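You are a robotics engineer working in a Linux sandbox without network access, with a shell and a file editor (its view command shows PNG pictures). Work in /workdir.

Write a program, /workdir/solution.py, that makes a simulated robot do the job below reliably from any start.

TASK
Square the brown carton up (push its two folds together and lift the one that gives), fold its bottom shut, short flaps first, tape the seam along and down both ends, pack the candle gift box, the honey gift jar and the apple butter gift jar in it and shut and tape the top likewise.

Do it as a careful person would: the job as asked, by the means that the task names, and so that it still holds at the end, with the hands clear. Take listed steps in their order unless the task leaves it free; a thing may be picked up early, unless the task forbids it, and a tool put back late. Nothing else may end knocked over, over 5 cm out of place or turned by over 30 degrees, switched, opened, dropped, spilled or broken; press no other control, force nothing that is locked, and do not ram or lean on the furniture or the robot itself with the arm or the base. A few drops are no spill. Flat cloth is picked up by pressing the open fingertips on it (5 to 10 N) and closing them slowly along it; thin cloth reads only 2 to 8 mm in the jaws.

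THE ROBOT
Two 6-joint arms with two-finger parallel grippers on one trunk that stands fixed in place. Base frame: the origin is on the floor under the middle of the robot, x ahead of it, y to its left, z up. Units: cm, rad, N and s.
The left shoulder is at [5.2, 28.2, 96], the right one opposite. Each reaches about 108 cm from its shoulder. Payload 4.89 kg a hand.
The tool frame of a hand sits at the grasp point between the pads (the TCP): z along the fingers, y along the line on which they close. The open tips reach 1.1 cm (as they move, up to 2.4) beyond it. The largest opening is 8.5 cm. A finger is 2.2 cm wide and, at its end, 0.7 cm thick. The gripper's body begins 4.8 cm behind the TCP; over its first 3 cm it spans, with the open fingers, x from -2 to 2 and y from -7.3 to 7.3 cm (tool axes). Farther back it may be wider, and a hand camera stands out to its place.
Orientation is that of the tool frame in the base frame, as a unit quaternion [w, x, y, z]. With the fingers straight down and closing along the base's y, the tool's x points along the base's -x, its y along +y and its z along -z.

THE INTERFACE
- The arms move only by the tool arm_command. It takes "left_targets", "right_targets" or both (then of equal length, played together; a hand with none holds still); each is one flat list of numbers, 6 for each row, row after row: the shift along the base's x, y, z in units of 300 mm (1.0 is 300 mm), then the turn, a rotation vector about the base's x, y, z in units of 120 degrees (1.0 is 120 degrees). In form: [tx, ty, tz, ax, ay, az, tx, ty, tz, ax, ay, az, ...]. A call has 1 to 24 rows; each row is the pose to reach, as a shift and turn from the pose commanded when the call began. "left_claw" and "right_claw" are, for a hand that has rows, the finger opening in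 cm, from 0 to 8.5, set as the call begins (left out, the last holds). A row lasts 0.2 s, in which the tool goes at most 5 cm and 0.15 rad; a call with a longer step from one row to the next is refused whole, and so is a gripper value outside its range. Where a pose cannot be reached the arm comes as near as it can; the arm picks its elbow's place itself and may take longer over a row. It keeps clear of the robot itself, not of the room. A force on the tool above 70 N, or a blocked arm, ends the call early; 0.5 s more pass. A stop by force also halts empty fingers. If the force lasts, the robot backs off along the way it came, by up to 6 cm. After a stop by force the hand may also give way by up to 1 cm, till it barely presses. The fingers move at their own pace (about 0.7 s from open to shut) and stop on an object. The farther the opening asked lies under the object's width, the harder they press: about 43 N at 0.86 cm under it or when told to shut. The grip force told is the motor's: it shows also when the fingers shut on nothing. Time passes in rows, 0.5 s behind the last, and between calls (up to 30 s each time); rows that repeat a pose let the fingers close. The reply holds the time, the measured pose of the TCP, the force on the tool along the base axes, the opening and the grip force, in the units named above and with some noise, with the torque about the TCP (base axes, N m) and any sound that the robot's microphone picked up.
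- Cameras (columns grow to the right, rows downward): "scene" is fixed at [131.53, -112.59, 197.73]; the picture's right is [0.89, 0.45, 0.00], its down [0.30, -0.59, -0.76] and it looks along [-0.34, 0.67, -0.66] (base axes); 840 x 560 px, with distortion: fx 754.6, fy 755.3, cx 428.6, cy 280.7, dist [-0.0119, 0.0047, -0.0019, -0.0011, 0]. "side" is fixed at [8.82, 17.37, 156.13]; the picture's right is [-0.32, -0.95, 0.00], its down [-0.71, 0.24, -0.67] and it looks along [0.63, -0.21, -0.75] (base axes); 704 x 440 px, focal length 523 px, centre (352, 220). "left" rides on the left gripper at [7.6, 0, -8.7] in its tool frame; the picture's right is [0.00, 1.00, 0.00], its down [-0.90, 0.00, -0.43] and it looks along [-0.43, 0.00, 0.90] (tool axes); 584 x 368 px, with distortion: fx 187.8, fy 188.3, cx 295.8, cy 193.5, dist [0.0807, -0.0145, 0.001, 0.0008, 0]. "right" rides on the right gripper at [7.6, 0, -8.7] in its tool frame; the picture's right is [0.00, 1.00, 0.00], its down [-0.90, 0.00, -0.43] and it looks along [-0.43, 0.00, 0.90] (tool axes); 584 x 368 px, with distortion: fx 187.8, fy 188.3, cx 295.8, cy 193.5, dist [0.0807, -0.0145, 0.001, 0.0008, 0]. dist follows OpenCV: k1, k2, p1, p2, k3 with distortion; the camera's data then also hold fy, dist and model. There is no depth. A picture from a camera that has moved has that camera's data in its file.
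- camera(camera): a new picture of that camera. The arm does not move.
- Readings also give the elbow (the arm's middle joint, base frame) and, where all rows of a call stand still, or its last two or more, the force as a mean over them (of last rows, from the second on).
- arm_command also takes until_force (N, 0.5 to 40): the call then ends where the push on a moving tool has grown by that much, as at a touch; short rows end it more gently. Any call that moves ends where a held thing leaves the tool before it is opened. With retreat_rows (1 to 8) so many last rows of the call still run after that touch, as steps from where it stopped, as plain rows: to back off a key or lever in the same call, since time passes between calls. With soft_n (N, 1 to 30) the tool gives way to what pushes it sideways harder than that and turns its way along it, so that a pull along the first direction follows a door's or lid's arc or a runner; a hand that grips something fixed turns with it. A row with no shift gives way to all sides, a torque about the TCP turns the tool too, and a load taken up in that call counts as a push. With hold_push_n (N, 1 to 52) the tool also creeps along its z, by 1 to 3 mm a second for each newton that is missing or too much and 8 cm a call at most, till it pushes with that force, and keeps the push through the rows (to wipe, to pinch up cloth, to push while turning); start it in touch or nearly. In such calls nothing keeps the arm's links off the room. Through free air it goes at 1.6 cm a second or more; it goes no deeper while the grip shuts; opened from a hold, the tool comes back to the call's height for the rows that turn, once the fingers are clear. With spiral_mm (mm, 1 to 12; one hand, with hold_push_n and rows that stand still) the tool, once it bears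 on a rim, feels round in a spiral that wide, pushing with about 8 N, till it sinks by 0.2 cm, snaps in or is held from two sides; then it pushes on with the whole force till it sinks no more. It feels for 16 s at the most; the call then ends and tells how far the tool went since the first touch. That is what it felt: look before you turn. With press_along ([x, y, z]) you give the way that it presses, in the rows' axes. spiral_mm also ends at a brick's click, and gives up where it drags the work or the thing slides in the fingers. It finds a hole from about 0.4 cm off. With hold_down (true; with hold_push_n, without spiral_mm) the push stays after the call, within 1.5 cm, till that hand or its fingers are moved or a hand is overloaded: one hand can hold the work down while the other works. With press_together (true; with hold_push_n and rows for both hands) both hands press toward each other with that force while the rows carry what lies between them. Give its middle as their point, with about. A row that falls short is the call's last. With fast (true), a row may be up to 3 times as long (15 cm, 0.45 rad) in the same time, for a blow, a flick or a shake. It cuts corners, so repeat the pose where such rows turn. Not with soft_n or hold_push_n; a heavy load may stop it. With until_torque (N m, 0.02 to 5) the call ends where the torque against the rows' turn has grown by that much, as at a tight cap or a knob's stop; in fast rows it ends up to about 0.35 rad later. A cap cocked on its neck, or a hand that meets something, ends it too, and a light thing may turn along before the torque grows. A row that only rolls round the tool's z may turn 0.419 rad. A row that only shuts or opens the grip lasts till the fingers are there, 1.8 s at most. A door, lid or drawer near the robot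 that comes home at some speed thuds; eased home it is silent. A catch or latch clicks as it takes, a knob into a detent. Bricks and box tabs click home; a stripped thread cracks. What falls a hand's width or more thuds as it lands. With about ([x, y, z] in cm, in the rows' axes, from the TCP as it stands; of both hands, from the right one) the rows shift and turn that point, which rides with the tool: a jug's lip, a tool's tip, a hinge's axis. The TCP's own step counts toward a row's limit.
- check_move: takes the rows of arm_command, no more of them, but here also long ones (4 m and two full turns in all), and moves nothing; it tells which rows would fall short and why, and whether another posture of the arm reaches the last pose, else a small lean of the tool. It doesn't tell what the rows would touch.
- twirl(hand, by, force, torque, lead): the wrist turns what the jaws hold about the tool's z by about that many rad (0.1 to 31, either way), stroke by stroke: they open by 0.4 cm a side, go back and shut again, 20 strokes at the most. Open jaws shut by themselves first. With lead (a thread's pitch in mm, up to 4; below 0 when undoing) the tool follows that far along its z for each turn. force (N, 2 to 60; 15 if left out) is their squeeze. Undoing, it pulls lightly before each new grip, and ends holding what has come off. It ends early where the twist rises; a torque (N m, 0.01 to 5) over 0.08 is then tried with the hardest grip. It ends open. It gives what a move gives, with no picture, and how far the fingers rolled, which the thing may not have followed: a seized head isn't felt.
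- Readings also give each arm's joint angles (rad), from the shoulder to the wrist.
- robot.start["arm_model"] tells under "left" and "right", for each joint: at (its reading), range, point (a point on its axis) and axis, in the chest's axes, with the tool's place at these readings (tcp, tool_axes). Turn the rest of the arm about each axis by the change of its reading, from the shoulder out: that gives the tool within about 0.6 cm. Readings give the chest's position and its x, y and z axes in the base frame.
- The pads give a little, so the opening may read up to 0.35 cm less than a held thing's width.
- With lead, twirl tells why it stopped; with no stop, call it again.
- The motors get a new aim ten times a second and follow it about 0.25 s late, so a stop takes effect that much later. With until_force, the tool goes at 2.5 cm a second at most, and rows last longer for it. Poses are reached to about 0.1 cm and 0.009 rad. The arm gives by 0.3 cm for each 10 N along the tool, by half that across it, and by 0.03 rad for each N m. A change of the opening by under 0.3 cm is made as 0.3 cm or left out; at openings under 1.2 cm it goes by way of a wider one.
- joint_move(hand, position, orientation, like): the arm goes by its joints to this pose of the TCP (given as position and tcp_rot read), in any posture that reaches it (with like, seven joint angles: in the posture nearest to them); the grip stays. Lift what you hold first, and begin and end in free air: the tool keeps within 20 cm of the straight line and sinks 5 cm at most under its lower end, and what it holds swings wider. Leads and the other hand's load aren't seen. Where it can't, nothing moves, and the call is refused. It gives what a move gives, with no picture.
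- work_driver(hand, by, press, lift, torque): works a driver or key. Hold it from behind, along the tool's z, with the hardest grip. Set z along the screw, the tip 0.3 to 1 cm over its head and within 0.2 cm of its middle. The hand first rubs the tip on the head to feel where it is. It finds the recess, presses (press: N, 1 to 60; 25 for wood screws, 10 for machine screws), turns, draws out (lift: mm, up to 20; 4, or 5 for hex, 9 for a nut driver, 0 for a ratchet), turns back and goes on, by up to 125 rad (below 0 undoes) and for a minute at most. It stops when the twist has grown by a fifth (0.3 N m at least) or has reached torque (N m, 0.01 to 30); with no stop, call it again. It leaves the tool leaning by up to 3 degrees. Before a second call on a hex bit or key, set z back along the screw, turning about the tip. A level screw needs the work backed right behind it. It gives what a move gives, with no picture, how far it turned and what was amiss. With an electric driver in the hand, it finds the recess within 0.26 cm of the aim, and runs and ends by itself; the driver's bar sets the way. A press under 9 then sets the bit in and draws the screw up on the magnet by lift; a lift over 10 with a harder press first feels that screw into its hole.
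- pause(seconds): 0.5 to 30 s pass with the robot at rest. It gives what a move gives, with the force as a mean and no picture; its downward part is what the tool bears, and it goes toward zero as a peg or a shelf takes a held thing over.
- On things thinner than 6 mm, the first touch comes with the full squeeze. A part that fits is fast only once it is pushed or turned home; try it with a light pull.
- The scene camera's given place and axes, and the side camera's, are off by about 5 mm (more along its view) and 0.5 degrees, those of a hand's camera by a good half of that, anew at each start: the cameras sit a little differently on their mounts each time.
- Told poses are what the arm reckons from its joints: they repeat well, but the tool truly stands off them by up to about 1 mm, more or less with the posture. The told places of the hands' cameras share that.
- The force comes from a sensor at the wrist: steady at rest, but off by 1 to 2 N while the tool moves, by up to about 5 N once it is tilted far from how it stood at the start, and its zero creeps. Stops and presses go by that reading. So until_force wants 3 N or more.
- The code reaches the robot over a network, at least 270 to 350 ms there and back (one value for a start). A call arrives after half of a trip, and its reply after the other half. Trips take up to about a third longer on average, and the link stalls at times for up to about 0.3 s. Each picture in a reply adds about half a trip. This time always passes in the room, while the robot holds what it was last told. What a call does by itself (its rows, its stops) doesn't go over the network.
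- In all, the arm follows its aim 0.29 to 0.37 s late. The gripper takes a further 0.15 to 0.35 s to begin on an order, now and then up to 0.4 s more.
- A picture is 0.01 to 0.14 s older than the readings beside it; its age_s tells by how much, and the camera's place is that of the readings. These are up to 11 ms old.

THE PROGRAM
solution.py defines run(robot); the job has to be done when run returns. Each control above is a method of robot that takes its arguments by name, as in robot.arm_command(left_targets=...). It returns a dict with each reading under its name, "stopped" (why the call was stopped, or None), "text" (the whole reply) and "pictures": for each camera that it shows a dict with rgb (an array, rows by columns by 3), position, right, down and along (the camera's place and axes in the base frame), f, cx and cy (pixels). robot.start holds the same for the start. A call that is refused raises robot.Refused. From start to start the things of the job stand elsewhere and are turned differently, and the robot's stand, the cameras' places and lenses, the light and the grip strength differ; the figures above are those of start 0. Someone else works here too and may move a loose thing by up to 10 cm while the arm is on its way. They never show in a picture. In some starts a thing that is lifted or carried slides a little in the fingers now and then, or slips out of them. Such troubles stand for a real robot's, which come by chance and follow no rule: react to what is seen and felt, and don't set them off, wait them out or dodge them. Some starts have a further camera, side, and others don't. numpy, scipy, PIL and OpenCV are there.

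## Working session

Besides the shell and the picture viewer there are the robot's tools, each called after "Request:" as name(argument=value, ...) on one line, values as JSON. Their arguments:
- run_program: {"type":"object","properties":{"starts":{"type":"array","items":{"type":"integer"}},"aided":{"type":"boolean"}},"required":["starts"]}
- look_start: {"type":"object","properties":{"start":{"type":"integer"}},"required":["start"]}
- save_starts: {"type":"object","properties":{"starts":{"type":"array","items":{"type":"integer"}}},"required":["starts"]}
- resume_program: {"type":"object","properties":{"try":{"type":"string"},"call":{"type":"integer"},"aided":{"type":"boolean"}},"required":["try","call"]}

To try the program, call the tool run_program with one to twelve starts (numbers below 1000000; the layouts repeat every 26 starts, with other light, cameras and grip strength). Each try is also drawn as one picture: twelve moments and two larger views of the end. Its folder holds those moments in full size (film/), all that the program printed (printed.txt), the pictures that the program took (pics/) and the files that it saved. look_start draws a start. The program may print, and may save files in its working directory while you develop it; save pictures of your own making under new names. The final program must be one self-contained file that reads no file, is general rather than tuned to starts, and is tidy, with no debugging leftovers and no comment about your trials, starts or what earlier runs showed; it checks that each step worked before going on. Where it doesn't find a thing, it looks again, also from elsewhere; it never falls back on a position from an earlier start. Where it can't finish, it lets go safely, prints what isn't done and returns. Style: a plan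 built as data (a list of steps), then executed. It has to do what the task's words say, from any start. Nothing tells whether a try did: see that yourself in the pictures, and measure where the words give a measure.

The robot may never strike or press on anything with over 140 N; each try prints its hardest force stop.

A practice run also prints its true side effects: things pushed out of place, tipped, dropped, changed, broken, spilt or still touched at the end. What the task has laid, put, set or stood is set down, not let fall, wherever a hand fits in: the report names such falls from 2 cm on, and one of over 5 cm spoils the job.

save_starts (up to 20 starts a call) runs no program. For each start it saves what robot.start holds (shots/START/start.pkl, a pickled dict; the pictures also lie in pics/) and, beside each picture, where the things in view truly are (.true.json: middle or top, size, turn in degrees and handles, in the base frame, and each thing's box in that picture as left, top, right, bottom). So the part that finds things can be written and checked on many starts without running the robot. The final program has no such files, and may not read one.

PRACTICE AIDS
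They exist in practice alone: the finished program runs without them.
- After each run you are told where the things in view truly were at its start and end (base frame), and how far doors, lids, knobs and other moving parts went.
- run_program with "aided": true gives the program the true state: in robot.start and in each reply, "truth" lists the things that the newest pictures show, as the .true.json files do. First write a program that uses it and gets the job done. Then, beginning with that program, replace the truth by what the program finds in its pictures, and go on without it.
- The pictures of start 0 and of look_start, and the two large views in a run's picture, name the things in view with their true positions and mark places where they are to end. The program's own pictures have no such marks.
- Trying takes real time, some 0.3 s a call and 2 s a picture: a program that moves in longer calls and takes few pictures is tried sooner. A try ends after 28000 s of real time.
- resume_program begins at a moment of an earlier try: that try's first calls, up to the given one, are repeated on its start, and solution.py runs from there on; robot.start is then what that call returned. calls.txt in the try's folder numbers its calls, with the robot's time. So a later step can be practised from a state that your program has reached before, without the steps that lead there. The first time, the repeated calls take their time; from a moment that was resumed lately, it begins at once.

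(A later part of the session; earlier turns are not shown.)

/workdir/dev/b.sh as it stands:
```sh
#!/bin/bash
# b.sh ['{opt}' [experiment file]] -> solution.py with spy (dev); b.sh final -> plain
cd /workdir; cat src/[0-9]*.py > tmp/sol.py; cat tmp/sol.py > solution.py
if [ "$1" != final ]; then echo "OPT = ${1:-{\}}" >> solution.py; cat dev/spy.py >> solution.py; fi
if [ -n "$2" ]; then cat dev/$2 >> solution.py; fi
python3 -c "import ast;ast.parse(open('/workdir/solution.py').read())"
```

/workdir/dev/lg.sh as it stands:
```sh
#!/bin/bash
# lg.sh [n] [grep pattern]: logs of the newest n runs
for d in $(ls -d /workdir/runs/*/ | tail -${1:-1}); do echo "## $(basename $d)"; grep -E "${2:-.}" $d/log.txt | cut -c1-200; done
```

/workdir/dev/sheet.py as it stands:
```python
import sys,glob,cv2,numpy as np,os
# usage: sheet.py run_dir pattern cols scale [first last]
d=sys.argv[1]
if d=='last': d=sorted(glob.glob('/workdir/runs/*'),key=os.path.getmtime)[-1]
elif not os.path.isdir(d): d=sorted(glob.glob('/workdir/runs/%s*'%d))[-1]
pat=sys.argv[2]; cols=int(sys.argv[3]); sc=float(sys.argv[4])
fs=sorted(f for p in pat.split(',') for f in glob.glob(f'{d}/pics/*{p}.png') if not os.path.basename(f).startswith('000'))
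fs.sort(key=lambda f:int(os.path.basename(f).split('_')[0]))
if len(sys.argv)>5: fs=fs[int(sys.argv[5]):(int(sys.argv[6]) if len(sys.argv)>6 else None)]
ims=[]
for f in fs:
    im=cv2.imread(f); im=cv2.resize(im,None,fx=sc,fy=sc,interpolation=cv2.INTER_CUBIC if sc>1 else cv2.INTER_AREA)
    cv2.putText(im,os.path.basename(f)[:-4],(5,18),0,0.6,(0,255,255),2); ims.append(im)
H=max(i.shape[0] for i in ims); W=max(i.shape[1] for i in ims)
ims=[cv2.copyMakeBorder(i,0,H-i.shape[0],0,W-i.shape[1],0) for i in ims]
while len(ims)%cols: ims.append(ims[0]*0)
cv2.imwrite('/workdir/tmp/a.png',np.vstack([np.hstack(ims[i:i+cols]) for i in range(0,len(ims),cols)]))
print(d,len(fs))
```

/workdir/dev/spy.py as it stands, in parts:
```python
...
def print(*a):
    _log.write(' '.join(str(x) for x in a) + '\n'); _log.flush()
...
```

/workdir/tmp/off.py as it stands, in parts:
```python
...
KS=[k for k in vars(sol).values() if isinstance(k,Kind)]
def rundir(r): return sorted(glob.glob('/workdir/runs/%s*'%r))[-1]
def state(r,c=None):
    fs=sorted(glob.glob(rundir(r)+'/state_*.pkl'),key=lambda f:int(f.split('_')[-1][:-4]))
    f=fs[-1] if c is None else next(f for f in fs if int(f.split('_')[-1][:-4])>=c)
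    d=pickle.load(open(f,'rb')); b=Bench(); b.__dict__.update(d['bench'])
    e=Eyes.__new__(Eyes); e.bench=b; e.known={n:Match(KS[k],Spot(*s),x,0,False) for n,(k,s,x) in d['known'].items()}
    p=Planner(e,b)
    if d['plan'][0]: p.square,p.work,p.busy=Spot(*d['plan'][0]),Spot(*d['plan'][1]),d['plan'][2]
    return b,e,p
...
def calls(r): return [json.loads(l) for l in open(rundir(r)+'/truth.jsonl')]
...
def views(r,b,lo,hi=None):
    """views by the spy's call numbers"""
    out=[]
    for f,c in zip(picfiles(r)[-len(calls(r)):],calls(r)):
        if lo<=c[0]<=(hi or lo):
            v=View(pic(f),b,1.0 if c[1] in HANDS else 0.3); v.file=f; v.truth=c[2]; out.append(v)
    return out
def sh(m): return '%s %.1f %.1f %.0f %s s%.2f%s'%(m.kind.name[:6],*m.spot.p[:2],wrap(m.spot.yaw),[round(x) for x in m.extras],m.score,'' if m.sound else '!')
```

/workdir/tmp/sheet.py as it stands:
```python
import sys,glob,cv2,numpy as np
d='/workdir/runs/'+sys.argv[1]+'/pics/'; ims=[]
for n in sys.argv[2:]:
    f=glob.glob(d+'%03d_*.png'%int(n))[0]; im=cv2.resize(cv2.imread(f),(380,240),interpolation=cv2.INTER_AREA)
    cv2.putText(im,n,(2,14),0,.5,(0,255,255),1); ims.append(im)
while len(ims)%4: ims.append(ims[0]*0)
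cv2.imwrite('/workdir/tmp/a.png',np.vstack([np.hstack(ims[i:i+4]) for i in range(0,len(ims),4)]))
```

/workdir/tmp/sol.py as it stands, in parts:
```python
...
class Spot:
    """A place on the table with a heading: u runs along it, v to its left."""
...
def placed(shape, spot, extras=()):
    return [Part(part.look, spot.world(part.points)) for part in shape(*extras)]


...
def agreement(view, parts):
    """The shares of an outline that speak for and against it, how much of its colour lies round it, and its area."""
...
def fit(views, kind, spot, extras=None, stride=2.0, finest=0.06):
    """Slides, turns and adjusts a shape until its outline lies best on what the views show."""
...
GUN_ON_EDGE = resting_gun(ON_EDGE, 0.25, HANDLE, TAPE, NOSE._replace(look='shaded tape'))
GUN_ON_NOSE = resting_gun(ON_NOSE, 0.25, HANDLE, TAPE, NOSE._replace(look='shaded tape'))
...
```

Request:
run_program(starts=[0,1,4,7,10,14,17,22], aided=true)

```text
start 0: the program ran to its end; ended at 965 s after 429 calls; force stops 0; side effects: gift gun on the floor; picture: runs/106_start0/film.png
truly, at the start (base frame, cm): brown carton middle [76.7, -4.6, 74.2], turned -45.0 degrees; candle gift box middle [64.0, 22.7, 75.6], turned 66.0 degrees; brown carton inside top [73.2, -8.1, 81.8], turned -45.0 degrees; honey gift jar middle [59.3, -0.3, 77.0], turned 151.0 degrees; apple butter gift jar middle [46.3, 17.0, 77.0], turned 174.0 degrees; brown carton back bottom flap middle [80.7, -21.8, 75.1], turned to 0.0 degrees (shut 90.0, open 0.0); brown carton right bottom flap middle [83.4, -24.0, 74.4], turned to -0.0 degrees (shut 90.0, open 0.0); brown carton front bottom flap middle [70.1, -11.2, 74.2], turned to 0.0 degrees (shut 90.0, open 0.0); brown carton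 back wall middle [87.3, -15.2, 75.1], turned to 178.0 degrees (shut 90.0, open 0.0); brown carton left bottom flap middle [67.9, -8.5, 74.8], turned to 0.0 degrees (shut 90.0, open 0.0); brown carton right wall middle [89.8, -17.7, 74.4], turned to 2.0 degrees (shut 90.0, open 0.0); brown carton left top flap middle [80.6, 4.2, 74.8], turned to 0.0 degrees (shut 90.0, open 0.0); brown carton left wall middle [74.2, -2.1, 74.8], turned to 2.0 degrees (shut 90.0, open 0.0); brown carton front top flap middle [83.4, 2.0, 74.2], turned to 0.0 degrees (shut 90.0, open 0.0); brown carton back top flap middle [94.0, -8.6, 75.1], turned to 0.0 degrees (shut 90.0, open 0.0); brown carton right top flap middle [96.2, -11.3, 74.4], turned to -0.0 degrees (shut 90.0, open 0.0)
truly, at the end (base frame, cm): brown carton middle [65.4, -15.3, 74.2], turned -18.0 degrees; candle gift box middle [65.7, 30.0, 75.6], turned 0.0 degrees; brown carton inside top [63.9, -20.0, 81.8], turned -18.0 degrees; honey gift jar middle [49.9, 30.0, 77.0], turned 171.0 degrees; apple butter gift jar middle [41.9, 20.1, 77.0], turned 174.0 degrees; brown carton back top flap middle [68.5, -6.5, 89.6], turned to -0.7 degrees (shut 90.0, open 0.0); brown carton right top flap middle [78.9, -10.2, 81.8], turned to 1.2 degrees (shut 90.0, open 0.0); brown carton back wall middle [65.7, -15.4, 89.5], turned to 91.3 degrees (shut 90.0, open 0.0); brown carton right wall middle [76.2, -18.8, 81.9], turned to 88.7 degrees (shut 90.0, open 0.0); brown carton right bottom flap middle [71.1, -22.3, 81.9], turned to 93.8 degrees (shut 90.0, open 0.0); brown carton back bottom flap middle [64.0, -20.7, 85.7], turned to 90.5 degrees (shut 90.0, open 0.0); brown carton front top flap middle [68.2, -6.4, 74.5],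 turned to 5.2 degrees (shut 90.0, open 0.0); brown carton left top flap middle [57.6, -3.4, 81.9], turned to -0.6 degrees (shut 90.0, open 0.0); brown carton front bottom flap middle [63.7, -20.6, 78.0], turned to 90.4 degrees (shut 90.0, open 0.0); leaflet middle [110.9, 19.0, 87.3], turned -45.0 degrees; brown carton left wall middle [54.9, -11.9, 81.9], turned to 88.7 degrees (shut 90.0, open 0.0)
truly, parts that move: brown carton back bottom flap turns from 90 (shut) to 0 (open) degrees: 0 at the start, 0 to 90.5 on the way, 90.5 at the end; brown carton right bottom flap turns from 90 (shut) to 0 (open) degrees: -0 at the start, -0.1 to 155.7 on the way, 93.8 at the end; brown carton front bottom flap turns from 90 (shut) to 0 (open) degrees: 0 at the start, 0 to 90.4 on the way, 90.4 at the end; brown carton back wall turns from 90 (shut) to 0 (open) degrees: 178 at the start, 46.4 to 178 on the way, 91.3 at the end; brown carton left bottom flap turns from 90 (shut) to 0 (open) degrees: 0 at the start, 0 to 144.1 on the way, 91.9 at the end; brown carton right wall turns from 90 (shut) to 0 (open) degrees: 2 at the start, 2 to 133.6 on the way, 88.7 at the end; brown carton left top flap turns from 90 (shut) to 0 (open) degrees: 0 at the start, -0.6 to 0.4 on the way, -0.6 at the end; brown carton left wall turns from 90 (shut) to 0 (open) degrees: 2 at the start, 2 to 133.6 on the way, 88.7 at the end

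start 1: the program ran to its end; ended at 841 s after 353 calls; force stops 0; side effects: none; picture: runs/106_start1/film.png
truly, at the start (base frame, cm): brown carton middle [83.2, -16.5, 74.2], turned -55.0 degrees; candle gift box middle [78.0, 6.9, 75.6], turned 0.0 degrees; brown carton inside top [79.1, -19.4, 81.8], turned -55.0 degrees; honey gift jar middle [52.8, -12.4, 77.0], turned 55.0 degrees; apple butter gift jar middle [55.9, 9.8, 77.0], turned -60.0 degrees; brown carton back bottom flap middle [84.2, -34.2, 75.1], turned to 0.0 degrees (shut 90.0, open 0.0); brown carton right bottom flap middle [86.5, -36.8, 74.4], turned to -0.0 degrees (shut 90.0, open 0.0); brown carton front bottom flap middle [75.5, -21.9, 74.2], turned to 0.0 degrees (shut 90.0, open 0.0); brown carton left bottom flap middle [73.8, -18.8, 74.8], turned to 0.0 degrees (shut 90.0, open 0.0); brown carton back wall middle [91.8, -28.8, 75.1], turned to 178.0 degrees (shut 90.0, open 0.0); brown carton right wall middle [93.9, -31.6, 74.4], turned to 2.0 degrees (shut 90.0, open 0.0); brown carton left wall middle [81.2, -13.6, 74.8], turned to 2.0 degrees (shut 90.0, open 0.0)
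truly, at the end (base frame, cm): brown carton middle [61.0, -13.5, 87.1], turned -46.0 degrees; candle gift box middle [79.8, 20.0, 75.6], turned 0.0 degrees; brown carton inside top [66.4, -8.1, 92.1], turned -46.0 degrees; honey gift jar middle [35.8, 10.0, 77.0], turned 76.0 degrees; apple butter gift jar middle [55.8, 22.1, 77.0], turned -40.0 degrees; brown carton left bottom flap middle [61.3, -3.0, 92.1], turned to 94.0 degrees (shut 90.0, open 0.0); brown carton left wall middle [58.7, -0.2, 87.1], turned to 88.9 degrees (shut 90.0, open 0.0); brown carton front bottom flap middle [63.7, -10.8, 92.7], turned to 90.4 degrees (shut 90.0, open 0.0); brown carton back bottom flap middle [69.4, -5.6, 92.7], turned to 90.4 degrees (shut 90.0, open 0.0); brown carton right bottom flap middle [71.7, -13.4, 92.2], turned to 91.5 degrees (shut 90.0, open 0.0); red tape gun middle [90.2, -20.6, 82.7], turned 112.0 degrees; brown carton right wall middle [74.4, -16.2, 87.1], turned to 88.9 degrees (shut 90.0, open 0.0); brown carton back wall middle [72.1, -2.9, 87.1], turned to 91.1 degrees (shut 90.0, open 0.0); brown carton left top flap middle [58.7, -0.2, 78.2], turned to -0.0 degrees (shut 90.0, open 0.0); brown carton right top flap middle [74.4, -16.2, 78.2], turned to -0.0 degrees (shut 90.0, open 0.0); brown carton front top flap middle [61.0, -13.5, 77.8], turned to 0.3 degrees (shut 90.0, open 0.0)
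truly, parts that move: brown carton back bottom flap turns from 90 (shut) to 0 (open) degrees: 0 at the start, 0 to 90.4 on the way, 90.4 at the end; brown carton right bottom flap turns from 90 (shut) to 0 (open) degrees: -0 at the start, -0 to 145.6 on the way, 91.5 at the end; brown carton front bottom flap turns from 90 (shut) to 0 (open) degrees: 0 at the start, 0 to 90.5 on the way, 90.4 at the end; brown carton left bottom flap turns from 90 (shut) to 0 (open) degrees: 0 at the start, 0 to 154.7 on the way, 94 at the end; brown carton back wall turns from 90 (shut) to 0 (open) degrees: 178 at the start, 46.3 to 178 on the way, 91.1 at the end; brown carton right wall turns from 90 (shut) to 0 (open) degrees: 2 at the start, 2 to 133.7 on the way, 88.9 at the end; brown carton left wall turns from 90 (shut) to 0 (open) degrees: 2 at the start, 2 to 133.7 on the way, 88.9 at the end; brown carton right top flap turns from 90 (shut) to 0 (open) degrees: -0 at the start, -0 to -0 on the way, -0 at the end

start 4: the program ran to its end; ended at 1425 s after 560 calls; force stops 0; side effects: gift gun on the floor; picture: runs/106_start4/film.png
truly, at the start (base frame, cm): brown carton middle [38.5, -50.5, 74.2], turned -88.0 degrees; candle gift box middle [45.9, -13.2, 75.6], turned -161.0 degrees; brown carton inside top [33.5, -50.7, 81.8], turned -88.0 degrees; honey gift jar middle [47.9, -29.1, 77.0], turned 128.0 degrees; apple butter gift jar middle [35.1, -27.9, 77.0], turned 146.0 degrees; brown carton left wall middle [38.4, -47.0, 74.8], turned to 2.0 degrees (shut 90.0, open 0.0); brown carton left top flap middle [47.4, -46.7, 74.8], turned to 0.0 degrees (shut 90.0, open 0.0); brown carton front top flap middle [47.9, -50.2, 74.2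], turned to 0.0 degrees (shut 90.0, open 0.0); brown carton left bottom flap middle [29.4, -47.4, 74.8], turned to 0.0 degrees (shut 90.0, open 0.0); brown carton front bottom flap middle [29.1, -50.9, 74.2], turned to 0.0 degrees (shut 90.0, open 0.0); brown carton back wall middle [39.0, -65.5, 75.1], turned to 178.0 degrees (shut 90.0, open 0.0); brown carton back top flap middle [48.4, -65.2, 75.1], turned to 0.0 degrees (shut 90.0, open 0.0); brown carton back bottom flap middle [29.7, -65.9, 75.1], turned to 0.0 degrees (shut 90.0, open 0.0); brown carton right wall middle [39.2, -69.0, 74.4], turned to 2.0 degrees (shut 90.0, open 0.0); brown carton right top flap middle [48.1, -68.7, 74.4], turned to -0.0 degrees (shut 90.0, open 0.0); brown carton right bottom flap middle [30.2, -69.4, 74.4], turned to -0.0 degrees (shut 90.0, open 0.0)
truly, at the end (base frame, cm): brown carton middle [49.5, -19.0, 87.1], turned -51.0 degrees; candle gift box middle [67.7, -102.2, 75.6], turned 30.0 degrees; brown carton inside top [55.5, -14.1, 92.1], turned -51.0 degrees; honey gift jar middle [86.4, -19.9, 77.0], turned 129.0 degrees; apple butter gift jar middle [78.3, -32.0, 77.0], turned 146.0 degrees; brown carton back bottom flap middle [58.7, -11.9, 92.7], turned to 90.4 degrees (shut 90.0, open 0.0); brown carton left bottom flap middle [50.8, -8.6, 92.3], turned to 90.6 degrees (shut 90.0, open 0.0); brown carton front bottom flap middle [52.5, -16.5, 92.7], turned to 90.3 degrees (shut 90.0, open 0.0); brown carton right bottom flap middle [60.3, -19.9, 92.2], turned to 91.8 degrees (shut 90.0, open 0.0); brown carton back wall middle [61.7, -9.5, 87.1], turned to 91.6 degrees (shut 90.0, open 0.0); brown carton left wall middle [48.5, -5.6, 87.1], turned to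 88.4 degrees (shut 90.0, open 0.0); brown carton right wall middle [62.7, -22.9, 87.1], turned to 88.4 degrees (shut 90.0, open 0.0); leaflet middle [75.9, -65.9, 87.3], turned -79.0 degrees; brown carton left top flap middle [48.5, -5.6, 78.2], turned to -0.0 degrees (shut 90.0, open 0.0); brown carton right top flap middle [62.7, -22.9, 78.2], turned to -0.0 degrees (shut 90.0, open 0.0); brown carton front top flap middle [49.6, -18.9, 77.8], turned to 0.7 degrees (shut 90.0, open 0.0)
truly, parts that move: brown carton left wall turns from 90 (shut) to 0 (open) degrees: 2 at the start, 2 to 133.5 on the way, 88.4 at the end; brown carton left top flap turns from 90 (shut) to 0 (open) degrees: 0 at the start, 0 to 0 on the way, -0 at the end; brown carton front top flap turns from 90 (shut) to 0 (open) degrees: 0 at the start, 0 to 1.4 on the way, 0.7 at the end; brown carton left bottom flap turns from 90 (shut) to 0 (open) degrees: 0 at the start, 0 to 148.8 on the way, 90.6 at the end; brown carton front bottom flap turns from 90 (shut) to 0 (open) degrees: 0 at the start, 0 to 90.4 on the way, 90.3 at the end; brown carton back wall turns from 90 (shut) to 0 (open) degrees: 178 at the start, 46.5 to 178 on the way, 91.6 at the end; brown carton back top flap turns from 90 (shut) to 0 (open) degrees: 0 at the start, 0 to 0.9 on the way, 0.7 at the end; brown carton back bottom flap turns from 90 (shut) to 0 (open) degrees: 0 at the start, 0 to 90.4 on the way, 90.4 at the end

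start 7: the program ran to its end; ended at 1128 s after 482 calls; force stops 1, the hardest at 70 N; side effects: gift gun on the floor; picture: runs/106_start7/film.png
truly, at the start (base frame, cm): brown carton middle [81.8, -18.4, 74.2], turned -38.0 degrees; candle gift box middle [78.0, 9.3, 75.6], turned 51.0 degrees; brown carton inside top [78.8, -22.4, 81.8], turned -38.0 degrees; honey gift jar middle [54.8, 8.7, 77.0], turned 113.0 degrees; apple butter gift jar middle [65.8, 1.8, 77.0], turned -21.0 degrees; brown carton left bottom flap middle [73.5, -23.4, 74.8], turned to 0.0 degrees (shut 90.0, open 0.0); brown carton front bottom flap middle [76.1, -25.9, 74.2], turned to 0.0 degrees (shut 90.0, open 0.0); brown carton left wall middle [79.0, -16.3, 74.8], turned to 2.0 degrees (shut 90.0, open 0.0); brown carton back bottom flap middle [87.9, -35.0, 75.1], turned to 0.0 degrees (shut 90.0, open 0.0); brown carton back wall middle [93.7, -27.6, 75.1], turned to 178.0 degrees (shut 90.0, open 0.0)
truly, at the end (base frame, cm): brown carton middle [63.4, -11.2, 87.1], turned -48.0 degrees; candle gift box middle [88.3, 20.3, 75.6], turned 30.0 degrees; brown carton inside top [69.1, -6.0, 92.1], turned -48.0 degrees; honey gift jar middle [58.1, 24.1, 77.0], turned 131.0 degrees; apple butter gift jar middle [70.0, 26.0, 77.0], turned 13.0 degrees; brown carton right bottom flap middle [74.2, -11.5, 92.1], turned to 93.0 degrees (shut 90.0, open 0.0); brown carton back bottom flap middle [72.2, -3.6, 92.7], turned to 90.5 degrees (shut 90.0, open 0.0); brown carton right wall middle [76.7, -14.4, 87.1], turned to 88.9 degrees (shut 90.0, open 0.0); brown carton back wall middle [75.0, -1.0, 87.1], turned to 91.1 degrees (shut 90.0, open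 0.0); brown carton front bottom flap middle [66.3, -8.6, 92.7], turned to 90.4 degrees (shut 90.0, open 0.0); brown carton left bottom flap middle [64.2, -0.7, 92.2], turned to 91.8 degrees (shut 90.0, open 0.0); brown carton right top flap middle [76.7, -14.4, 78.2], turned to -0.0 degrees (shut 90.0, open 0.0); brown carton back top flap middle [75.0, -1.1, 77.8], turned to 0.8 degrees (shut 90.0, open 0.0); brown carton left wall middle [61.7, 2.2, 87.1], turned to 88.9 degrees (shut 90.0, open 0.0); brown carton front top flap middle [63.5, -11.2, 77.8], turned to 0.4 degrees (shut 90.0, open 0.0); brown carton left top flap middle [61.7, 2.2, 78.2], turned to 0.4 degrees (shut 90.0, open 0.0)
truly, parts that move: brown carton left bottom flap turns from 90 (shut) to 0 (open) degrees: 0 at the start, 0 to 150.1 on the way, 91.8 at the end; brown carton front bottom flap turns from 90 (shut) to 0 (open) degrees: 0 at the start, 0 to 90.4 on the way, 90.4 at the end; brown carton left wall turns from 90 (shut) to 0 (open) degrees: 2 at the start, 2 to 134.1 on the way, 88.9 at the end; brown carton back bottom flap turns from 90 (shut) to 0 (open) degrees: 0 at the start, 0 to 90.5 on the way, 90.5 at the end; brown carton back wall turns from 90 (shut) to 0 (open) degrees: 178 at the start, 45.9 to 178 on the way, 91.1 at the end; brown carton back top flap turns from 90 (shut) to 0 (open) degrees: 0 at the start, -0.4 to 1 on the way, 0.8 at the end; brown carton front top flap turns from 90 (shut) to 0 (open) degrees: 0 at the start, 0 to 1.2 on the way, 0.4 at the end; brown carton left top flap turns from 90 (shut) to 0 (open) degrees: 0 at the start, 0 to 0.4 on the way, 0.4 at the end

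start 10: the program ran to its end; ended at 1050 s after 373 calls; force stops 0; side effects: none; picture: runs/106_start10/film.png
truly, at the start (base frame, cm): candle gift box middle [67.3, 4.6, 75.6], turned -43.0 degrees; brown carton inside top [74.8, -13.1, 81.8], turned -73.0 degrees; honey gift jar middle [75.3, 9.3, 77.0], turned -157.0 degrees; apple butter gift jar middle [52.2, 2.6, 77.0], turned -158.0 degrees; brown carton back bottom flap middle [75.1, -28.7, 75.1], turned to 0.0 degrees (shut 90.0, open 0.0); brown carton right bottom flap middle [76.5, -31.9, 74.4], turned to -0.0 degrees (shut 90.0, open 0.0); brown carton front bottom flap middle [70.6, -14.4, 74.2], turned to 0.0 degrees (shut 90.0, open 0.0); brown carton left bottom flap middle [69.9, -10.9, 74.8], turned to 0.0 degrees (shut 90.0, open 0.0); brown carton back wall middle [84.1, -25.9, 75.1], turned to 178.0 degrees (shut 90.0, open 0.0); brown carton right wall middle [85.1, -29.3, 74.4], turned to 2.0 degrees (shut 90.0, open 0.0)
truly, at the end (base frame, cm): brown carton middle [61.0, -14.6, 87.1], turned -44.0 degrees; candle gift box middle [57.8, 24.0, 75.6], turned 180.0 degrees; brown carton inside top [66.3, -9.1, 92.1], turned -44.0 degrees; honey gift jar middle [76.1, 22.0, 77.0], turned 162.0 degrees; apple butter gift jar middle [39.9, 14.0, 77.0], turned -157.0 degrees; brown carton left bottom flap middle [61.1, -4.0, 92.2], turned to 92.4 degrees (shut 90.0, open 0.0); brown carton left wall middle [58.4, -1.3, 87.1], turned to 89.5 degrees (shut 90.0, open 0.0); brown carton front bottom flap middle [63.6, -11.9, 92.7], turned to 90.5 degrees (shut 90.0, open 0.0); brown carton back bottom flap middle [69.1, -6.4, 92.7], turned to 90.4 degrees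 (shut 90.0, open 0.0); red tape gun middle [112.1, -38.7, 76.9], turned 4.0 degrees; brown carton left top flap middle [58.4, -1.3, 78.2], turned to 0.0 degrees (shut 90.0, open 0.0); brown carton back wall middle [71.8, -3.7, 87.1], turned to 90.5 degrees (shut 90.0, open 0.0); brown carton right bottom flap middle [71.7, -14.3, 92.2], turned to 92.2 degrees (shut 90.0, open 0.0); brown carton front top flap middle [61.0, -14.6, 77.8], turned to 0.6 degrees (shut 90.0, open 0.0); brown carton back top flap middle [71.7, -3.8, 77.8], turned to 1.9 degrees (shut 90.0, open 0.0); brown carton right wall middle [74.4, -17.0, 87.1], turned to 89.5 degrees (shut 90.0, open 0.0)
truly, parts that move: brown carton back bottom flap turns from 90 (shut) to 0 (open) degrees: 0 at the start, 0 to 90.4 on the way, 90.4 at the end; brown carton right bottom flap turns from 90 (shut) to 0 (open) degrees: -0 at the start, -0 to 148.5 on the way, 92.2 at the end; brown carton front bottom flap turns from 90 (shut) to 0 (open) degrees: 0 at the start, 0 to 90.5 on the way, 90.5 at the end; brown carton left bottom flap turns from 90 (shut) to 0 (open) degrees: 0 at the start, 0 to 151.8 on the way, 92.4 at the end; brown carton back wall turns from 90 (shut) to 0 (open) degrees: 178 at the start, 46 to 178 on the way, 90.5 at the end; brown carton right wall turns from 90 (shut) to 0 (open) degrees: 2 at the start, 2 to 134 on the way, 89.5 at the end; brown carton right top flap turns from 90 (shut) to 0 (open) degrees: -0 at the start, -0 to -0 on the way, -0 at the end; brown carton back top flap turns from 90 (shut) to 0 (open) degrees: 0 at the start, -0.2 to 1.9 on the way, 1.9 at the end

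start 14: the program ran to its end; ended at 1145 s after 435 calls; force stops 0; side effects: none; picture: runs/106_start14/film.png
truly, at the start (base frame, cm): brown carton middle [75.4, -15.4, 74.2], turned 32.0 degrees; candle gift box middle [68.3, 13.6, 75.6], turned 100.0 degrees; brown carton inside top [78.1, -19.6, 81.8], turned 32.0 degrees; honey gift jar middle [37.7, 12.0, 77.0], turned 108.0 degrees; apple butter gift jar middle [59.9, -4.2, 77.0], turned -141.0 degrees; brown carton left top flap middle [67.6, -9.7, 74.8], turned to 0.0 degrees (shut 90.0, open 0.0); brown carton front top flap middle [70.4, -7.5, 74.2], turned to 0.0 degrees (shut 90.0, open 0.0); brown carton left wall middle [72.4, -17.3, 74.8], turned to 2.0 degrees (shut 90.0, open 0.0); brown carton back top flap middle [83.0, 0.5, 75.1], turned to 0.0 degrees (shut 90.0, open 0.0); brown carton left bottom flap middle [77.3, -24.9, 74.8], turned to 0.0 degrees (shut 90.0, open 0.0); brown carton right top flap middle [86.2, 2.1, 74.4], turned to -0.0 degrees (shut 90.0, open 0.0)
truly, at the end (base frame, cm): brown carton middle [60.9, -12.3, 87.1], turned -45.0 degrees; candle gift box middle [76.4, 27.9, 75.6], turned -180.0 degrees; brown carton inside top [66.3, -6.8, 92.1], turned -45.0 degrees; honey gift jar middle [37.7, 12.0, 77.0], turned 108.0 degrees; apple butter gift jar middle [58.2, 21.9, 77.0], turned -121.0 degrees; brown carton left bottom flap middle [61.2, -1.7, 92.3], turned to 90.5 degrees (shut 90.0, open 0.0); brown carton left wall middle [58.5, 1.0, 87.1], turned to 89.2 degrees (shut 90.0, open 0.0); brown carton front bottom flap middle [63.6, -9.6, 92.7], turned to 90.3 degrees (shut 90.0, open 0.0); brown carton back bottom flap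 middle [69.2, -4.2, 92.7], turned to 90.4 degrees (shut 90.0, open 0.0); red tape gun middle [106.7, -29.7, 76.9], turned 38.0 degrees; brown carton left top flap middle [58.5, 1.0, 78.2], turned to 0.4 degrees (shut 90.0, open 0.0); brown carton back wall middle [71.9, -1.5, 87.1], turned to 90.8 degrees (shut 90.0, open 0.0); brown carton right bottom flap middle [71.7, -12.1, 92.0], turned to 94.5 degrees (shut 90.0, open 0.0); brown carton back top flap middle [71.9, -1.6, 77.8], turned to 1.0 degrees (shut 90.0, open 0.0); brown carton front top flap middle [61.0, -12.2, 77.8], turned to 0.7 degrees (shut 90.0, open 0.0); brown carton right wall middle [74.3, -14.8, 87.1], turned to 89.2 degrees (shut 90.0, open 0.0)
truly, parts that move: brown carton left top flap turns from 90 (shut) to 0 (open) degrees: 0 at the start, 0 to 0.4 on the way, 0.4 at the end; brown carton front top flap turns from 90 (shut) to 0 (open) degrees: 0 at the start, 0 to 1.2 on the way, 0.7 at the end; brown carton left wall turns from 90 (shut) to 0 (open) degrees: 2 at the start, 2 to 133.4 on the way, 89.2 at the end; brown carton back top flap turns from 90 (shut) to 0 (open) degrees: 0 at the start, -0.1 to 1.2 on the way, 1 at the end; brown carton left bottom flap turns from 90 (shut) to 0 (open) degrees: 0 at the start, 0 to 142 on the way, 90.5 at the end; brown carton right top flap turns from 90 (shut) to 0 (open) degrees: -0 at the start, -0.1 to 0.3 on the way, 0.3 at the end; brown carton front bottom flap turns from 90 (shut) to 0 (open) degrees: 0 at the start, 0 to 90.4 on the way, 90.3 at the end; brown carton back bottom flap turns from 90 (shut) to 0 (open) degrees: 0 at the start, 0 to 90.4 on the way, 90.4 at the end

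start 17: the program ran to its end; ended at 1045 s after 386 calls; force stops 0; side effects: none; picture: runs/106_start17/film.png
truly, at the start (base frame, cm): brown carton middle [77.2, -8.2, 74.2], turned -56.0 degrees; candle gift box middle [53.6, 16.3, 75.6], turned -88.0 degrees; brown carton inside top [73.1, -10.9, 81.8], turned -56.0 degrees; honey gift jar middle [43.5, 8.3, 77.0], turned -163.0 degrees; apple butter gift jar middle [64.2, 10.2, 77.0], turned -156.0 degrees; brown carton back bottom flap middle [77.8, -25.8, 75.1], turned to 0.0 degrees (shut 90.0, open 0.0); brown carton right bottom flap middle [80.1, -28.5, 74.4], turned to -0.0 degrees (shut 90.0, open 0.0); brown carton front bottom flap middle [69.4, -13.4, 74.2], turned to 0.0 degrees (shut 90.0, open 0.0); brown carton left bottom flap middle [67.8, -10.3, 74.8], turned to 0.0 degrees (shut 90.0, open 0.0); brown carton back wall middle [85.6, -20.6, 75.1], turned to 178.0 degrees (shut 90.0, open 0.0); brown carton right wall middle [87.6, -23.5, 74.4], turned to 2.0 degrees (shut 90.0, open 0.0); brown carton left wall middle [75.2, -5.3, 74.8], turned to 2.0 degrees (shut 90.0, open 0.0); brown carton back top flap middle [93.4, -15.3, 75.1], turned to 0.0 degrees (shut 90.0, open 0.0); brown carton right top flap middle [95.0, -18.4, 74.4], turned to -0.0 degrees (shut 90.0, open 0.0); brown carton front top flap middle [85.0, -2.9, 74.2], turned to 0.0 degrees (shut 90.0, open 0.0)
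truly, at the end (base frame, cm): brown carton middle [62.1, -13.2, 87.1], turned -45.0 degrees; candle gift box middle [57.7, 26.0, 75.6], turned 180.0 degrees; brown carton inside top [67.5, -7.8, 92.1], turned -45.0 degrees; honey gift jar middle [43.5, 8.3, 77.0], turned -163.0 degrees; apple butter gift jar middle [75.8, 22.0, 77.0], turned -136.0 degrees; brown carton left bottom flap middle [62.4, -2.8, 92.3], turned to 90.3 degrees (shut 90.0, open 0.0); brown carton left wall middle [59.8, -0.1, 87.1], turned to 88.3 degrees (shut 90.0, open 0.0); brown carton front bottom flap middle [64.8, -10.5, 92.7], turned to 90.3 degrees (shut 90.0, open 0.0); brown carton back bottom flap middle [70.6, -5.4, 92.7], turned to 90.3 degrees (shut 90.0, open 0.0); red tape gun middle [114.3, -30.4, 76.9], turned 8.0 degrees; brown carton left top flap middle [59.8, -0.1, 78.2], turned to 0.1 degrees (shut 90.0, open 0.0); brown carton back wall middle [73.3, -2.7, 87.1], turned to 91.7 degrees (shut 90.0, open 0.0); brown carton front top flap middle [62.2, -13.2, 77.8], turned to 0.8 degrees (shut 90.0, open 0.0); brown carton back top flap middle [73.2, -2.7, 77.8], turned to 1.2 degrees (shut 90.0, open 0.0); brown carton right wall middle [75.6, -15.8, 87.1], turned to 88.3 degrees (shut 90.0, open 0.0); brown carton right top flap middle [75.6, -15.8, 78.2], turned to 0.6 degrees (shut 90.0, open 0.0)
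truly, parts that move: brown carton back bottom flap turns from 90 (shut) to 0 (open) degrees: 0 at the start, 0 to 90.4 on the way, 90.3 at the end; brown carton right bottom flap turns from 90 (shut) to 0 (open) degrees: -0 at the start, -0 to 150 on the way, 90.8 at the end; brown carton front bottom flap turns from 90 (shut) to 0 (open) degrees: 0 at the start, 0 to 90.4 on the way, 90.3 at the end; brown carton left bottom flap turns from 90 (shut) to 0 (open) degrees: 0 at the start, 0 to 149.2 on the way, 90.3 at the end; brown carton back wall turns from 90 (shut) to 0 (open) degrees: 178 at the start, 46.8 to 178 on the way, 91.7 at the end; brown carton right wall turns from 90 (shut) to 0 (open) degrees: 2 at the start, 2 to 133.2 on the way, 88.3 at the end; brown carton left wall turns from 90 (shut) to 0 (open) degrees: 2 at the start, 2 to 133.2 on the way, 88.3 at the end; brown carton back top flap turns from 90 (shut) to 0 (open) degrees: 0 at the start, -0.1 to 1.6 on the way, 1.2 at the end

start 22: the program ran to its end; ended at 1144 s after 473 calls; force stops 0; side effects: gift gun on the floor; picture: runs/106_start22/film.png
truly, at the start (base frame, cm): brown carton middle [80.0, -13.8, 74.2], turned -50.0 degrees; candle gift box middle [68.2, 12.0, 75.6], turned -73.0 degrees; brown carton inside top [76.1, -17.0, 81.8], turned -50.0 degrees; honey gift jar middle [60.7, 3.6, 77.0], turned 127.0 degrees; apple butter gift jar middle [50.9, 4.9, 77.0], turned -138.0 degrees; brown carton left bottom flap middle [70.8, -16.9, 74.8], turned to 0.0 degrees (shut 90.0, open 0.0); brown carton front bottom flap middle [72.7, -19.8, 74.2], turned to 0.0 degrees (shut 90.0, open 0.0); brown carton back bottom flap middle [82.3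, -31.4, 75.1], turned to 0.0 degrees (shut 90.0, open 0.0); brown carton left wall middle [77.7, -11.1, 74.8], turned to 2.0 degrees (shut 90.0, open 0.0); brown carton right bottom flap middle [84.9, -33.8, 74.4], turned to -0.0 degrees (shut 90.0, open 0.0); brown carton back wall middle [89.5, -25.4, 75.1], turned to 178.0 degrees (shut 90.0, open 0.0); brown carton left top flap middle [84.6, -5.4, 74.8], turned to 0.0 degrees (shut 90.0, open 0.0)
truly, at the end (base frame, cm): brown carton middle [62.2, -18.0, 74.2], turned -18.0 degrees; candle gift box middle [69.9, 24.0, 75.6], turned -180.0 degrees; brown carton inside top [60.6, -22.7, 81.8], turned -18.0 degrees; honey gift jar middle [54.0, 20.0, 77.0], turned 148.0 degrees; apple butter gift jar middle [39.8, 14.0, 77.0], turned -138.0 degrees; brown carton right top flap middle [75.8, -13.1, 81.8], turned to 0.5 degrees (shut 90.0, open 0.0); brown carton back top flap middle [65.5, -9.2, 89.6], turned to -0.7 degrees (shut 90.0, open 0.0); brown carton right wall middle [73.0, -21.6, 81.9], turned to 88.7 degrees (shut 90.0, open 0.0); brown carton back wall middle [62.5, -18.1, 89.5], turned to 91.3 degrees (shut 90.0, open 0.0); brown carton right bottom flap middle [67.7, -25.2, 81.9], turned to 91.5 degrees (shut 90.0, open 0.0); brown carton back bottom flap middle [60.7, -23.4, 85.7], turned to 90.4 degrees (shut 90.0, open 0.0); leaflet middle [110.9, 11.9, 87.3], turned -45.0 degrees; brown carton front top flap middle [65.2, -9.1, 74.5], turned to 4.8 degrees (shut 90.0, open 0.0); brown carton front bottom flap middle [60.4, -23.3, 78.0], turned to 90.4 degrees (shut 90.0, open 0.0); brown carton left top flap middle [54.6, -6.0, 81.9], turned to 0.1 degrees (shut 90.0, open 0.0); brown carton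 left wall middle [51.7, -14.5, 81.9], turned to 88.7 degrees (shut 90.0, open 0.0)
truly, parts that move: brown carton left bottom flap turns from 90 (shut) to 0 (open) degrees: 0 at the start, 0 to 153.7 on the way, 92.8 at the end; brown carton front bottom flap turns from 90 (shut) to 0 (open) degrees: 0 at the start, 0 to 90.5 on the way, 90.4 at the end; brown carton back bottom flap turns from 90 (shut) to 0 (open) degrees: 0 at the start, 0 to 90.4 on the way, 90.4 at the end; brown carton left wall turns from 90 (shut) to 0 (open) degrees: 2 at the start, 2 to 133.9 on the way, 88.7 at the end; brown carton right bottom flap turns from 90 (shut) to 0 (open) degrees: -0 at the start, -0.1 to 146.8 on the way, 91.5 at the end; brown carton back wall turns from 90 (shut) to 0 (open) degrees: 178 at the start, 46.1 to 178 on the way, 91.3 at the end; brown carton left top flap turns from 90 (shut) to 0 (open) degrees: 0 at the start, 0 to 0.4 on the way, 0.1 at the end; brown carton right wall turns from 90 (shut) to 0 (open) degrees: 2 at the start, 2 to 133.9 on the way, 88.7 at the end
```

```bash
cd /workdir; dev/lg.sh 8 'DROP|fell|   do |^recover|^tidy|^cannot|Not done: [^l]|Error|letting|still' | cut -c1-130
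```

```text
## 106_start0
-- DROP 239 over 0.39
   fell True [-6.  0. 35.] yaw -16 tilt 90 carton (array([0., 0.]), 0)
recover: the tape gun is not to be found
recover: the tape gun is not to be found
recover: the tape gun is not to be found
recover: the tape gun is not to be found
recover: the tape gun is not to be found
Not done: tape the bottom; lay the carton on its side; stand it on its bottom; spread the long top flaps; pack the candle gift box
## 106_start1
   do 137 drag
-- DROP 255 travel 0.73
   fell True [26.  8.  9.] yaw 157 tilt 90 carton (array([-0.,  0.]), 0)
recover: the tape gun is not to be seen as it should be
recover: the tape gun is not to be seen as it should be
recover: the tape gun is not to be seen as it should be
recover: the tape gun is not to be seen as it should be
recover: the tape gun is not to be seen as it should be
Not done: tape the bottom; lay the carton on its side; stand it on its bottom; spread the long top flaps; pack the candle gift box
## 106_start10
   do 127 drag
   do 140 drag
-- DROP 262 rise 0.99
   still held
   fell True [-21.  -1.  36.] yaw -12 tilt 84 carton (array([-0., -0.]), 0)
-- DROP 308 rise 0.57
   still held
   fell True [-21.  -1.  32.] yaw -11 tilt 84 carton (array([-0., -0.]), 0)
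-- DROP 351 over 0.66
   still held
   fell True [ 9.  2. 35.] yaw 14 tilt 93 carton (array([-0., -0.]), 0)
## 106_start14
   do 129 drag
-- DROP 251 over 0.95
   fell False [18. -0. 40.] yaw 0 tilt 90 carton (array([-7., -0.]), -2)
   do 269 drag
   do 301 carton by [ 8. -1.] h 13.05
-- DROP 330 travel 0.57
   fell True [26.  8.  9.] yaw 145 tilt 90 carton (array([ 0., -0.]), 0)
   do 347 tip
   do 361 drag
-- DROP 414 over 0.64
   still held
   fell True [ 7.  2. 35.] yaw 6 tilt 92 carton (array([ 0., -0.]), 0)
## 106_start17
   do 111 drag
-- DROP 232 over 0.01
   still held
   fell True [-19.  -1.  37.] yaw -8 tilt 86 carton (array([-0.,  0.]), -1)
-- DROP 274 down 0.18
   fell False [22. -0. 38.] yaw 17 tilt 90 carton (array([-9.,  0.]), 10)
   do 292 drag
   do 330 carton by [ 9. -2.] h 13.05
-- DROP 363 over 0.05
   still held
   fell True [-15.  -0.  34.] yaw -10 tilt 85 carton (array([ 1., -0.]), 1)
## 106_start22
-- DROP 242 over 0.12
   still held
   fell True [-14.  -0.  35.] yaw -10 tilt 85 carton (array([-0., -0.]), -1)
-- DROP 283 over 0.31
   fell True [-8.  0. 35.] yaw -12 tilt 90 carton (array([-0., -0.]), 0)
recover: the tape gun is not to be found
recover: the tape gun is not to be found
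recover: the tape gun is not to be found
recover: the tape gun is not to be found
recover: the tape gun is not to be found
Not done: tape the bottom; lay the carton on its side; stand it on its bottom; spread the long top flaps; pack the candle gift box
## 106_start4
-- DROP 292 rise 0.31
   still held
   fell True [-21.  -1.  29.] yaw -12 tilt 83 carton (array([-0.,  0.]), -1)
-- DROP 341 rise 0.17
   still held
   fell True [-21.  -1.  28.] yaw -12 tilt 84 carton (array([-0.,  0.]), -1)
letting go: there is no free way for the arms
-- DROP 387 travel 0.11
   fell False [ 48. -43.  44.] yaw 86 tilt 26 carton (array([-0.,  0.]), -1)
recover: the tape gun is not to be found
recover: the tape gun is not to be found
recover: the tape gun is not to be found
recover: the tape gun is not to be found
recover: the tape gun is not to be found
Not done: tape the bottom; lay the carton on its side; stand it on its bottom; spread the long top flaps; pack the candle gift box
## 106_start7
   do 149 drag
cannot drop the tape gun has slipped from the right hand
   do 288 drag
-- DROP 335 over 0.40
   fell True [-6.  0. 35.] yaw -17 tilt 90 carton (array([0., 0.]), -1)
recover: an arm was stopped: stopped in row 4 (left hand): the force on the tool passed its limit at 70 N (the readings are from a
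recover: the tape gun is not to be found
recover: the tape gun is not to be found
recover: the tape gun is not to be found
recover: the tape gun is not to be found
Not done: tape the bottom; lay the carton on its side; stand it on its bottom; spread the long top flaps; pack the candle gift box
```

```bash
cd /workdir; grep -A22 "DROP" runs/106_start1/log.txt | cut -c1-110; ls runs/106_start1/pics | grep png | tail -8 | tr '\n' ' '; python3 tmp/sheet.py 106_start1 $(ls runs/106_start1/pics | grep png | tail -4 | cut -d_ -f1 | sed 's/^0*//' | tr '\n' ' ')
```

```text
-- DROP 255 travel 0.73
   fell True [26.  8.  9.] yaw 157 tilt 90 carton (array([-0.,  0.]), 0)
== recover call 259 t 680
   see 261 botup 66.8 -8.6 -46 [90, 90, 86, 85] s546.82 err -0.5 0.1 0 [94, 92, 90, 90]
   see 267 gun-edge 102.1 -25.0 157  s191.29 err 9.2 4.2 -45 tilt 90
   seek 267 tape gun True
   see 271 gun-nose 94.0 -31.8 110  s128.01 err 6.9 -0.5 2 tilt 90
   see 275 gun-edge 101.3 -26.8 148  s150.14 err 8.7 3.5 -36 tilt 90
   see 279 gun-nose 93.8 -31.8 110  s128.05 err 6.9 -0.5 2 tilt 90
   see 283 gun-edge 101.3 -26.6 148  s151.17 err 8.7 3.7 -36 tilt 90
recover: the tape gun is not to be seen as it should be
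   see 289 gun-nose 94.0 -31.8 111  s127.85 err 6.9 -0.5 1 tilt 90
   tight start 289 look_over.look_from.travel [19.6 -0.4]
   see 293 gun-edge 101.3 -26.9 148  s150.87 err 8.7 3.6 -36 tilt 90
   see 297 gun-nose 93.9 -31.8 110  s127.88 err 6.8 -0.5 2 tilt 90
   see 301 gun-edge 101.3 -26.8 148  s150.15 err 8.7 3.6 -36 tilt 90
recover: the tape gun is not to be seen as it should be
   see 306 gun-nose 93.9 -31.7 111  s127.86 err 6.8 -0.5 1 tilt 90
   see 310 gun-edge 101.2 -26.8 148  s150.01 err 8.7 3.5 -36 tilt 90
   see 314 gun-nose 93.9 -31.8 110  s128.32 err 6.9 -0.5 2 tilt 90
   tight start 314 look_over.look_from.travel [19.7 -0.3]
   see 318 gun-edge 101.4 -26.8 148  s149.03 err 8.8 3.6 -36 tilt 90
recover: the tape gun is not to be seen as it should be
383_right.png 385_right.png 387_right.png 389_right.png 391_right.png 393_right.png 395_right.png 397_right.png 
```

View /workdir/tmp/a.png

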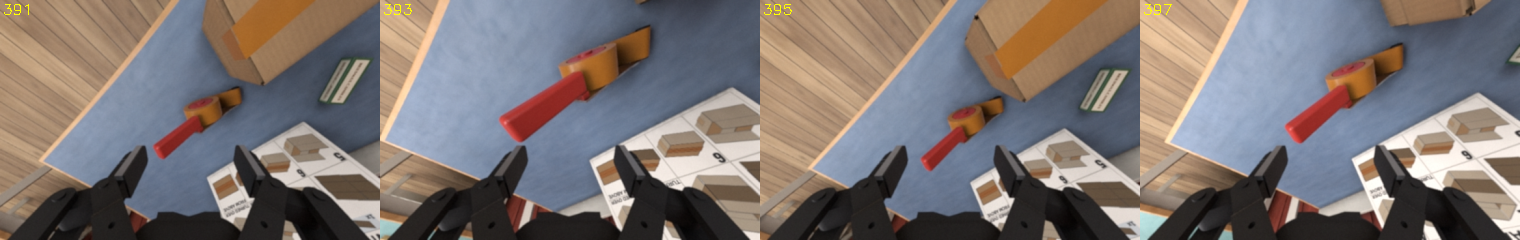

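```bash
cd /workdir; dev/b.sh final; cd tmp; cat > t60.py <<'EOF'
from off import *
b,e,p=state('106_start1'); 
for lo in (269,273,277,281):
    vs=[v for v in views('106_start1',b,lo,lo+2)]
    for kind,spot in ((GUN_ON_NOSE,Spot(93.9,-31.8,110)),(GUN_ON_EDGE,Spot(101.3,-26.8,148))):
        m=fit(vs,kind,spot); parts=placed(kind.shape,m.spot)
        print(lo,len(vs),'nose' if kind is GUN_ON_NOSE else 'edge',sh(m),[agreement(v,parts).round(2).tolist() for v in vs])
EOF
python3 t60.py; ls | tr '\n' ' ' | cut -c1-900; head -30 st.py | cut -c1-200
```

```text
a.png a.txt a1.png b.png b.txt bot.png ends.py ends2.py holds.pkl holds_res.pkl in.png leaf.py lib.py m.py m0.png m12.png m18.png m24.png m6.png near.py near2.pkl near2.py near3.pkl near3.py near4.py o0.txt o1.txt off.py old_gun.py s2.py sheet.py slide.py sol.py sol_old.py solution_078.py solution_080.py solution_083.py solution_089.py solution_092.py solution_100.py st.py t1.py t10.py t11.py t12.py t13.py t14.py t15.py t16.py t17.py t18.py t19.py t2.py t20.py t21.py t22.py t23.py t24.py t25.py t26.py t27.py t3.py t30.py t31.py t32.py t33.py t34.py t35.py t36.py t37.py t38.py t39.py t39_0.pkl t39_1.pkl t4.py t40.py t41.py t42.py t43.py t44.py t45.py t46.py t5.py t6.py t60.py t7.py t8.py t9.py top.png top077.png x1.py 
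from sol import *
import sol,pickle,glob,time,sys
class R:
    def __init__(s,d): s.start=d
def load(f):
    j=Job(R(pickle.load(open('/workdir/shots/0/start.pkl','rb'))))
    ks=[k for k in vars(sol).values() if isinstance(k,Kind)]
    d=pickle.load(open(f,'rb')); P=lambda t:t and Spot(*t)
    j.bench.__dict__.update(d['bench'])
    for n,(k,s,e) in d['known'].items(): j.eyes.known[n]=Match(ks[k],P(s),e,0,False)
    j.planner.square,j.planner.work,j.planner.busy=P(d['plan'][0]),P(d['plan'][1]),d['plan'][2]
    j.gun.home=P(d['home']); return j
def S(s): return '(%.0f %.0f %.0f)'%(*s.p[:2],wrap(s.yaw))Traceback (most recent call last):
  File "/workdir/tmp/t60.py", line 6, in <module>
    m=fit(vs,kind,spot); parts=placed(kind.shape,m.spot)
  File "/workdir/tmp/sol.py", line 644, in fit
    return judge(views, kind, spot.step(*state[:3]), tuple(state[3:]))
  File "/workdir/tmp/sol.py", line 627, in judge
    filled, missing, spilled, _ = np.average(shares, 0, weights)
                                  ~~~~~~~~~~^^^^^^^^^^^^^^^^^^^^
    raise ZeroDivisionError(
        "Weights sum to zero, can't be normalized")
ZeroDivisionError: Weights sum to zero, can't be normalized
```

```bash
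cd /workdir/tmp; cat > t60.py <<'EOF'
from off import *
b,e,p=state('106_start1'); 
cs=[c[0] for c in calls('106_start1') if c[0]>265][:12]; print(cs)
for lo in cs[2::2][:4]:
    vs=[v for v in views('106_start1',b,lo,lo+2)]
    for kind,spot in ((GUN_ON_NOSE,Spot(93.9,-31.8,110)),(GUN_ON_EDGE,Spot(101.3,-26.8,148))):
        m=fit(vs,kind,spot); parts=placed(kind.shape,m.spot)
        print(lo,len(vs),'nose' if kind is GUN_ON_NOSE else 'edge',sh(m),[agreement(v,parts).round(2).tolist() for v in vs])
EOF
python3 t60.py
```

```text
[267, 276, 279, 281, 283, 285, 286, 287, 289, 291, 302, 304]
279 2 nose tape g 82.4 -20.0 135 [] s105.77 [[0.5, 0.19, 0.02, 132.47], [0.62, 0.15, 0.0, 142.33]]
279 2 edge tape g 88.3 -19.3 152 [] s252.97 [[0.69, 0.06, 0.0, 183.0], [0.86, 0.03, 0.0, 166.2]]
283 2 nose tape g 88.4 -32.7 78 [] s31.27! [[0.41, 0.26, 0.08, 119.17], [0.46, 0.23, 0.0, 100.99]]
283 2 edge tape g 100.7 -31.0 135 [] s148.07 [[0.52, 0.13, 0.01, 197.02], [0.51, 0.12, 0.01, 196.55]]
286 2 nose tape g 96.7 -34.3 112 [] s14.95 [[0.54, 0.16, 0.1, 80.83], [0.51, 0.2, 0.06, 112.5]]
286 2 edge tape g 101.2 -31.5 132 [] s32.37 [[0.51, 0.21, 0.0, 124.59], [0.59, 0.17, 0.0, 170.06]]
289 2 nose tape g 91.0 -32.5 89 [] s19.01! [[0.46, 0.24, 0.0, 104.61], [0.36, 0.4, 0.0, 93.21]]
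289 2 edge tape g 98.8 -27.3 147 [] s-73.00! [[0.29, 0.4, 0.1, 221.25], [0.28, 0.26, 0.12, 263.4]]
```

```bash
cd /workdir/tmp; sed -i "s#def rundir(r): return sorted(glob.glob('/workdir/runs/%s\*'%r))\[-1\]#def rundir(r): return '/workdir/runs/'+r if os.path.isdir('/workdir/runs/'+r) else sorted(glob.glob('/workdir/runs/%s*'%r))[-1]#" off.py; sed -i 's/cs\[2::2\]\[:4\]/(269,273,277)/' t60.py; python3 t60.py
```

```text
[266, 267, 269, 271, 273, 275, 277, 279, 281, 283, 287, 289]
269 2 nose tape g 93.8 -31.8 110 [] s127.78 [[0.69, 0.07, 0.01, 108.77], [0.73, 0.09, 0.01, 96.9]]
269 2 edge tape g 100.3 -28.8 138 [] s118.70! [[0.59, 0.11, 0.17, 204.29], [0.56, 0.21, 0.17, 290.59]]
273 2 nose tape g 93.7 -31.9 109 [] s131.86 [[0.68, 0.07, 0.01, 114.3], [0.7, 0.08, 0.01, 103.82]]
273 2 edge tape g 101.4 -26.8 148 [] s150.68 [[0.6, 0.09, 0.14, 209.7], [0.59, 0.15, 0.16, 273.17]]
277 2 nose tape g 93.8 -31.8 110 [] s128.04 [[0.68, 0.07, 0.01, 109.34], [0.73, 0.09, 0.01, 96.8]]
277 2 edge tape g 100.8 -28.7 140 [] s120.29! [[0.59, 0.11, 0.17, 205.69], [0.56, 0.2, 0.17, 293.09]]
```

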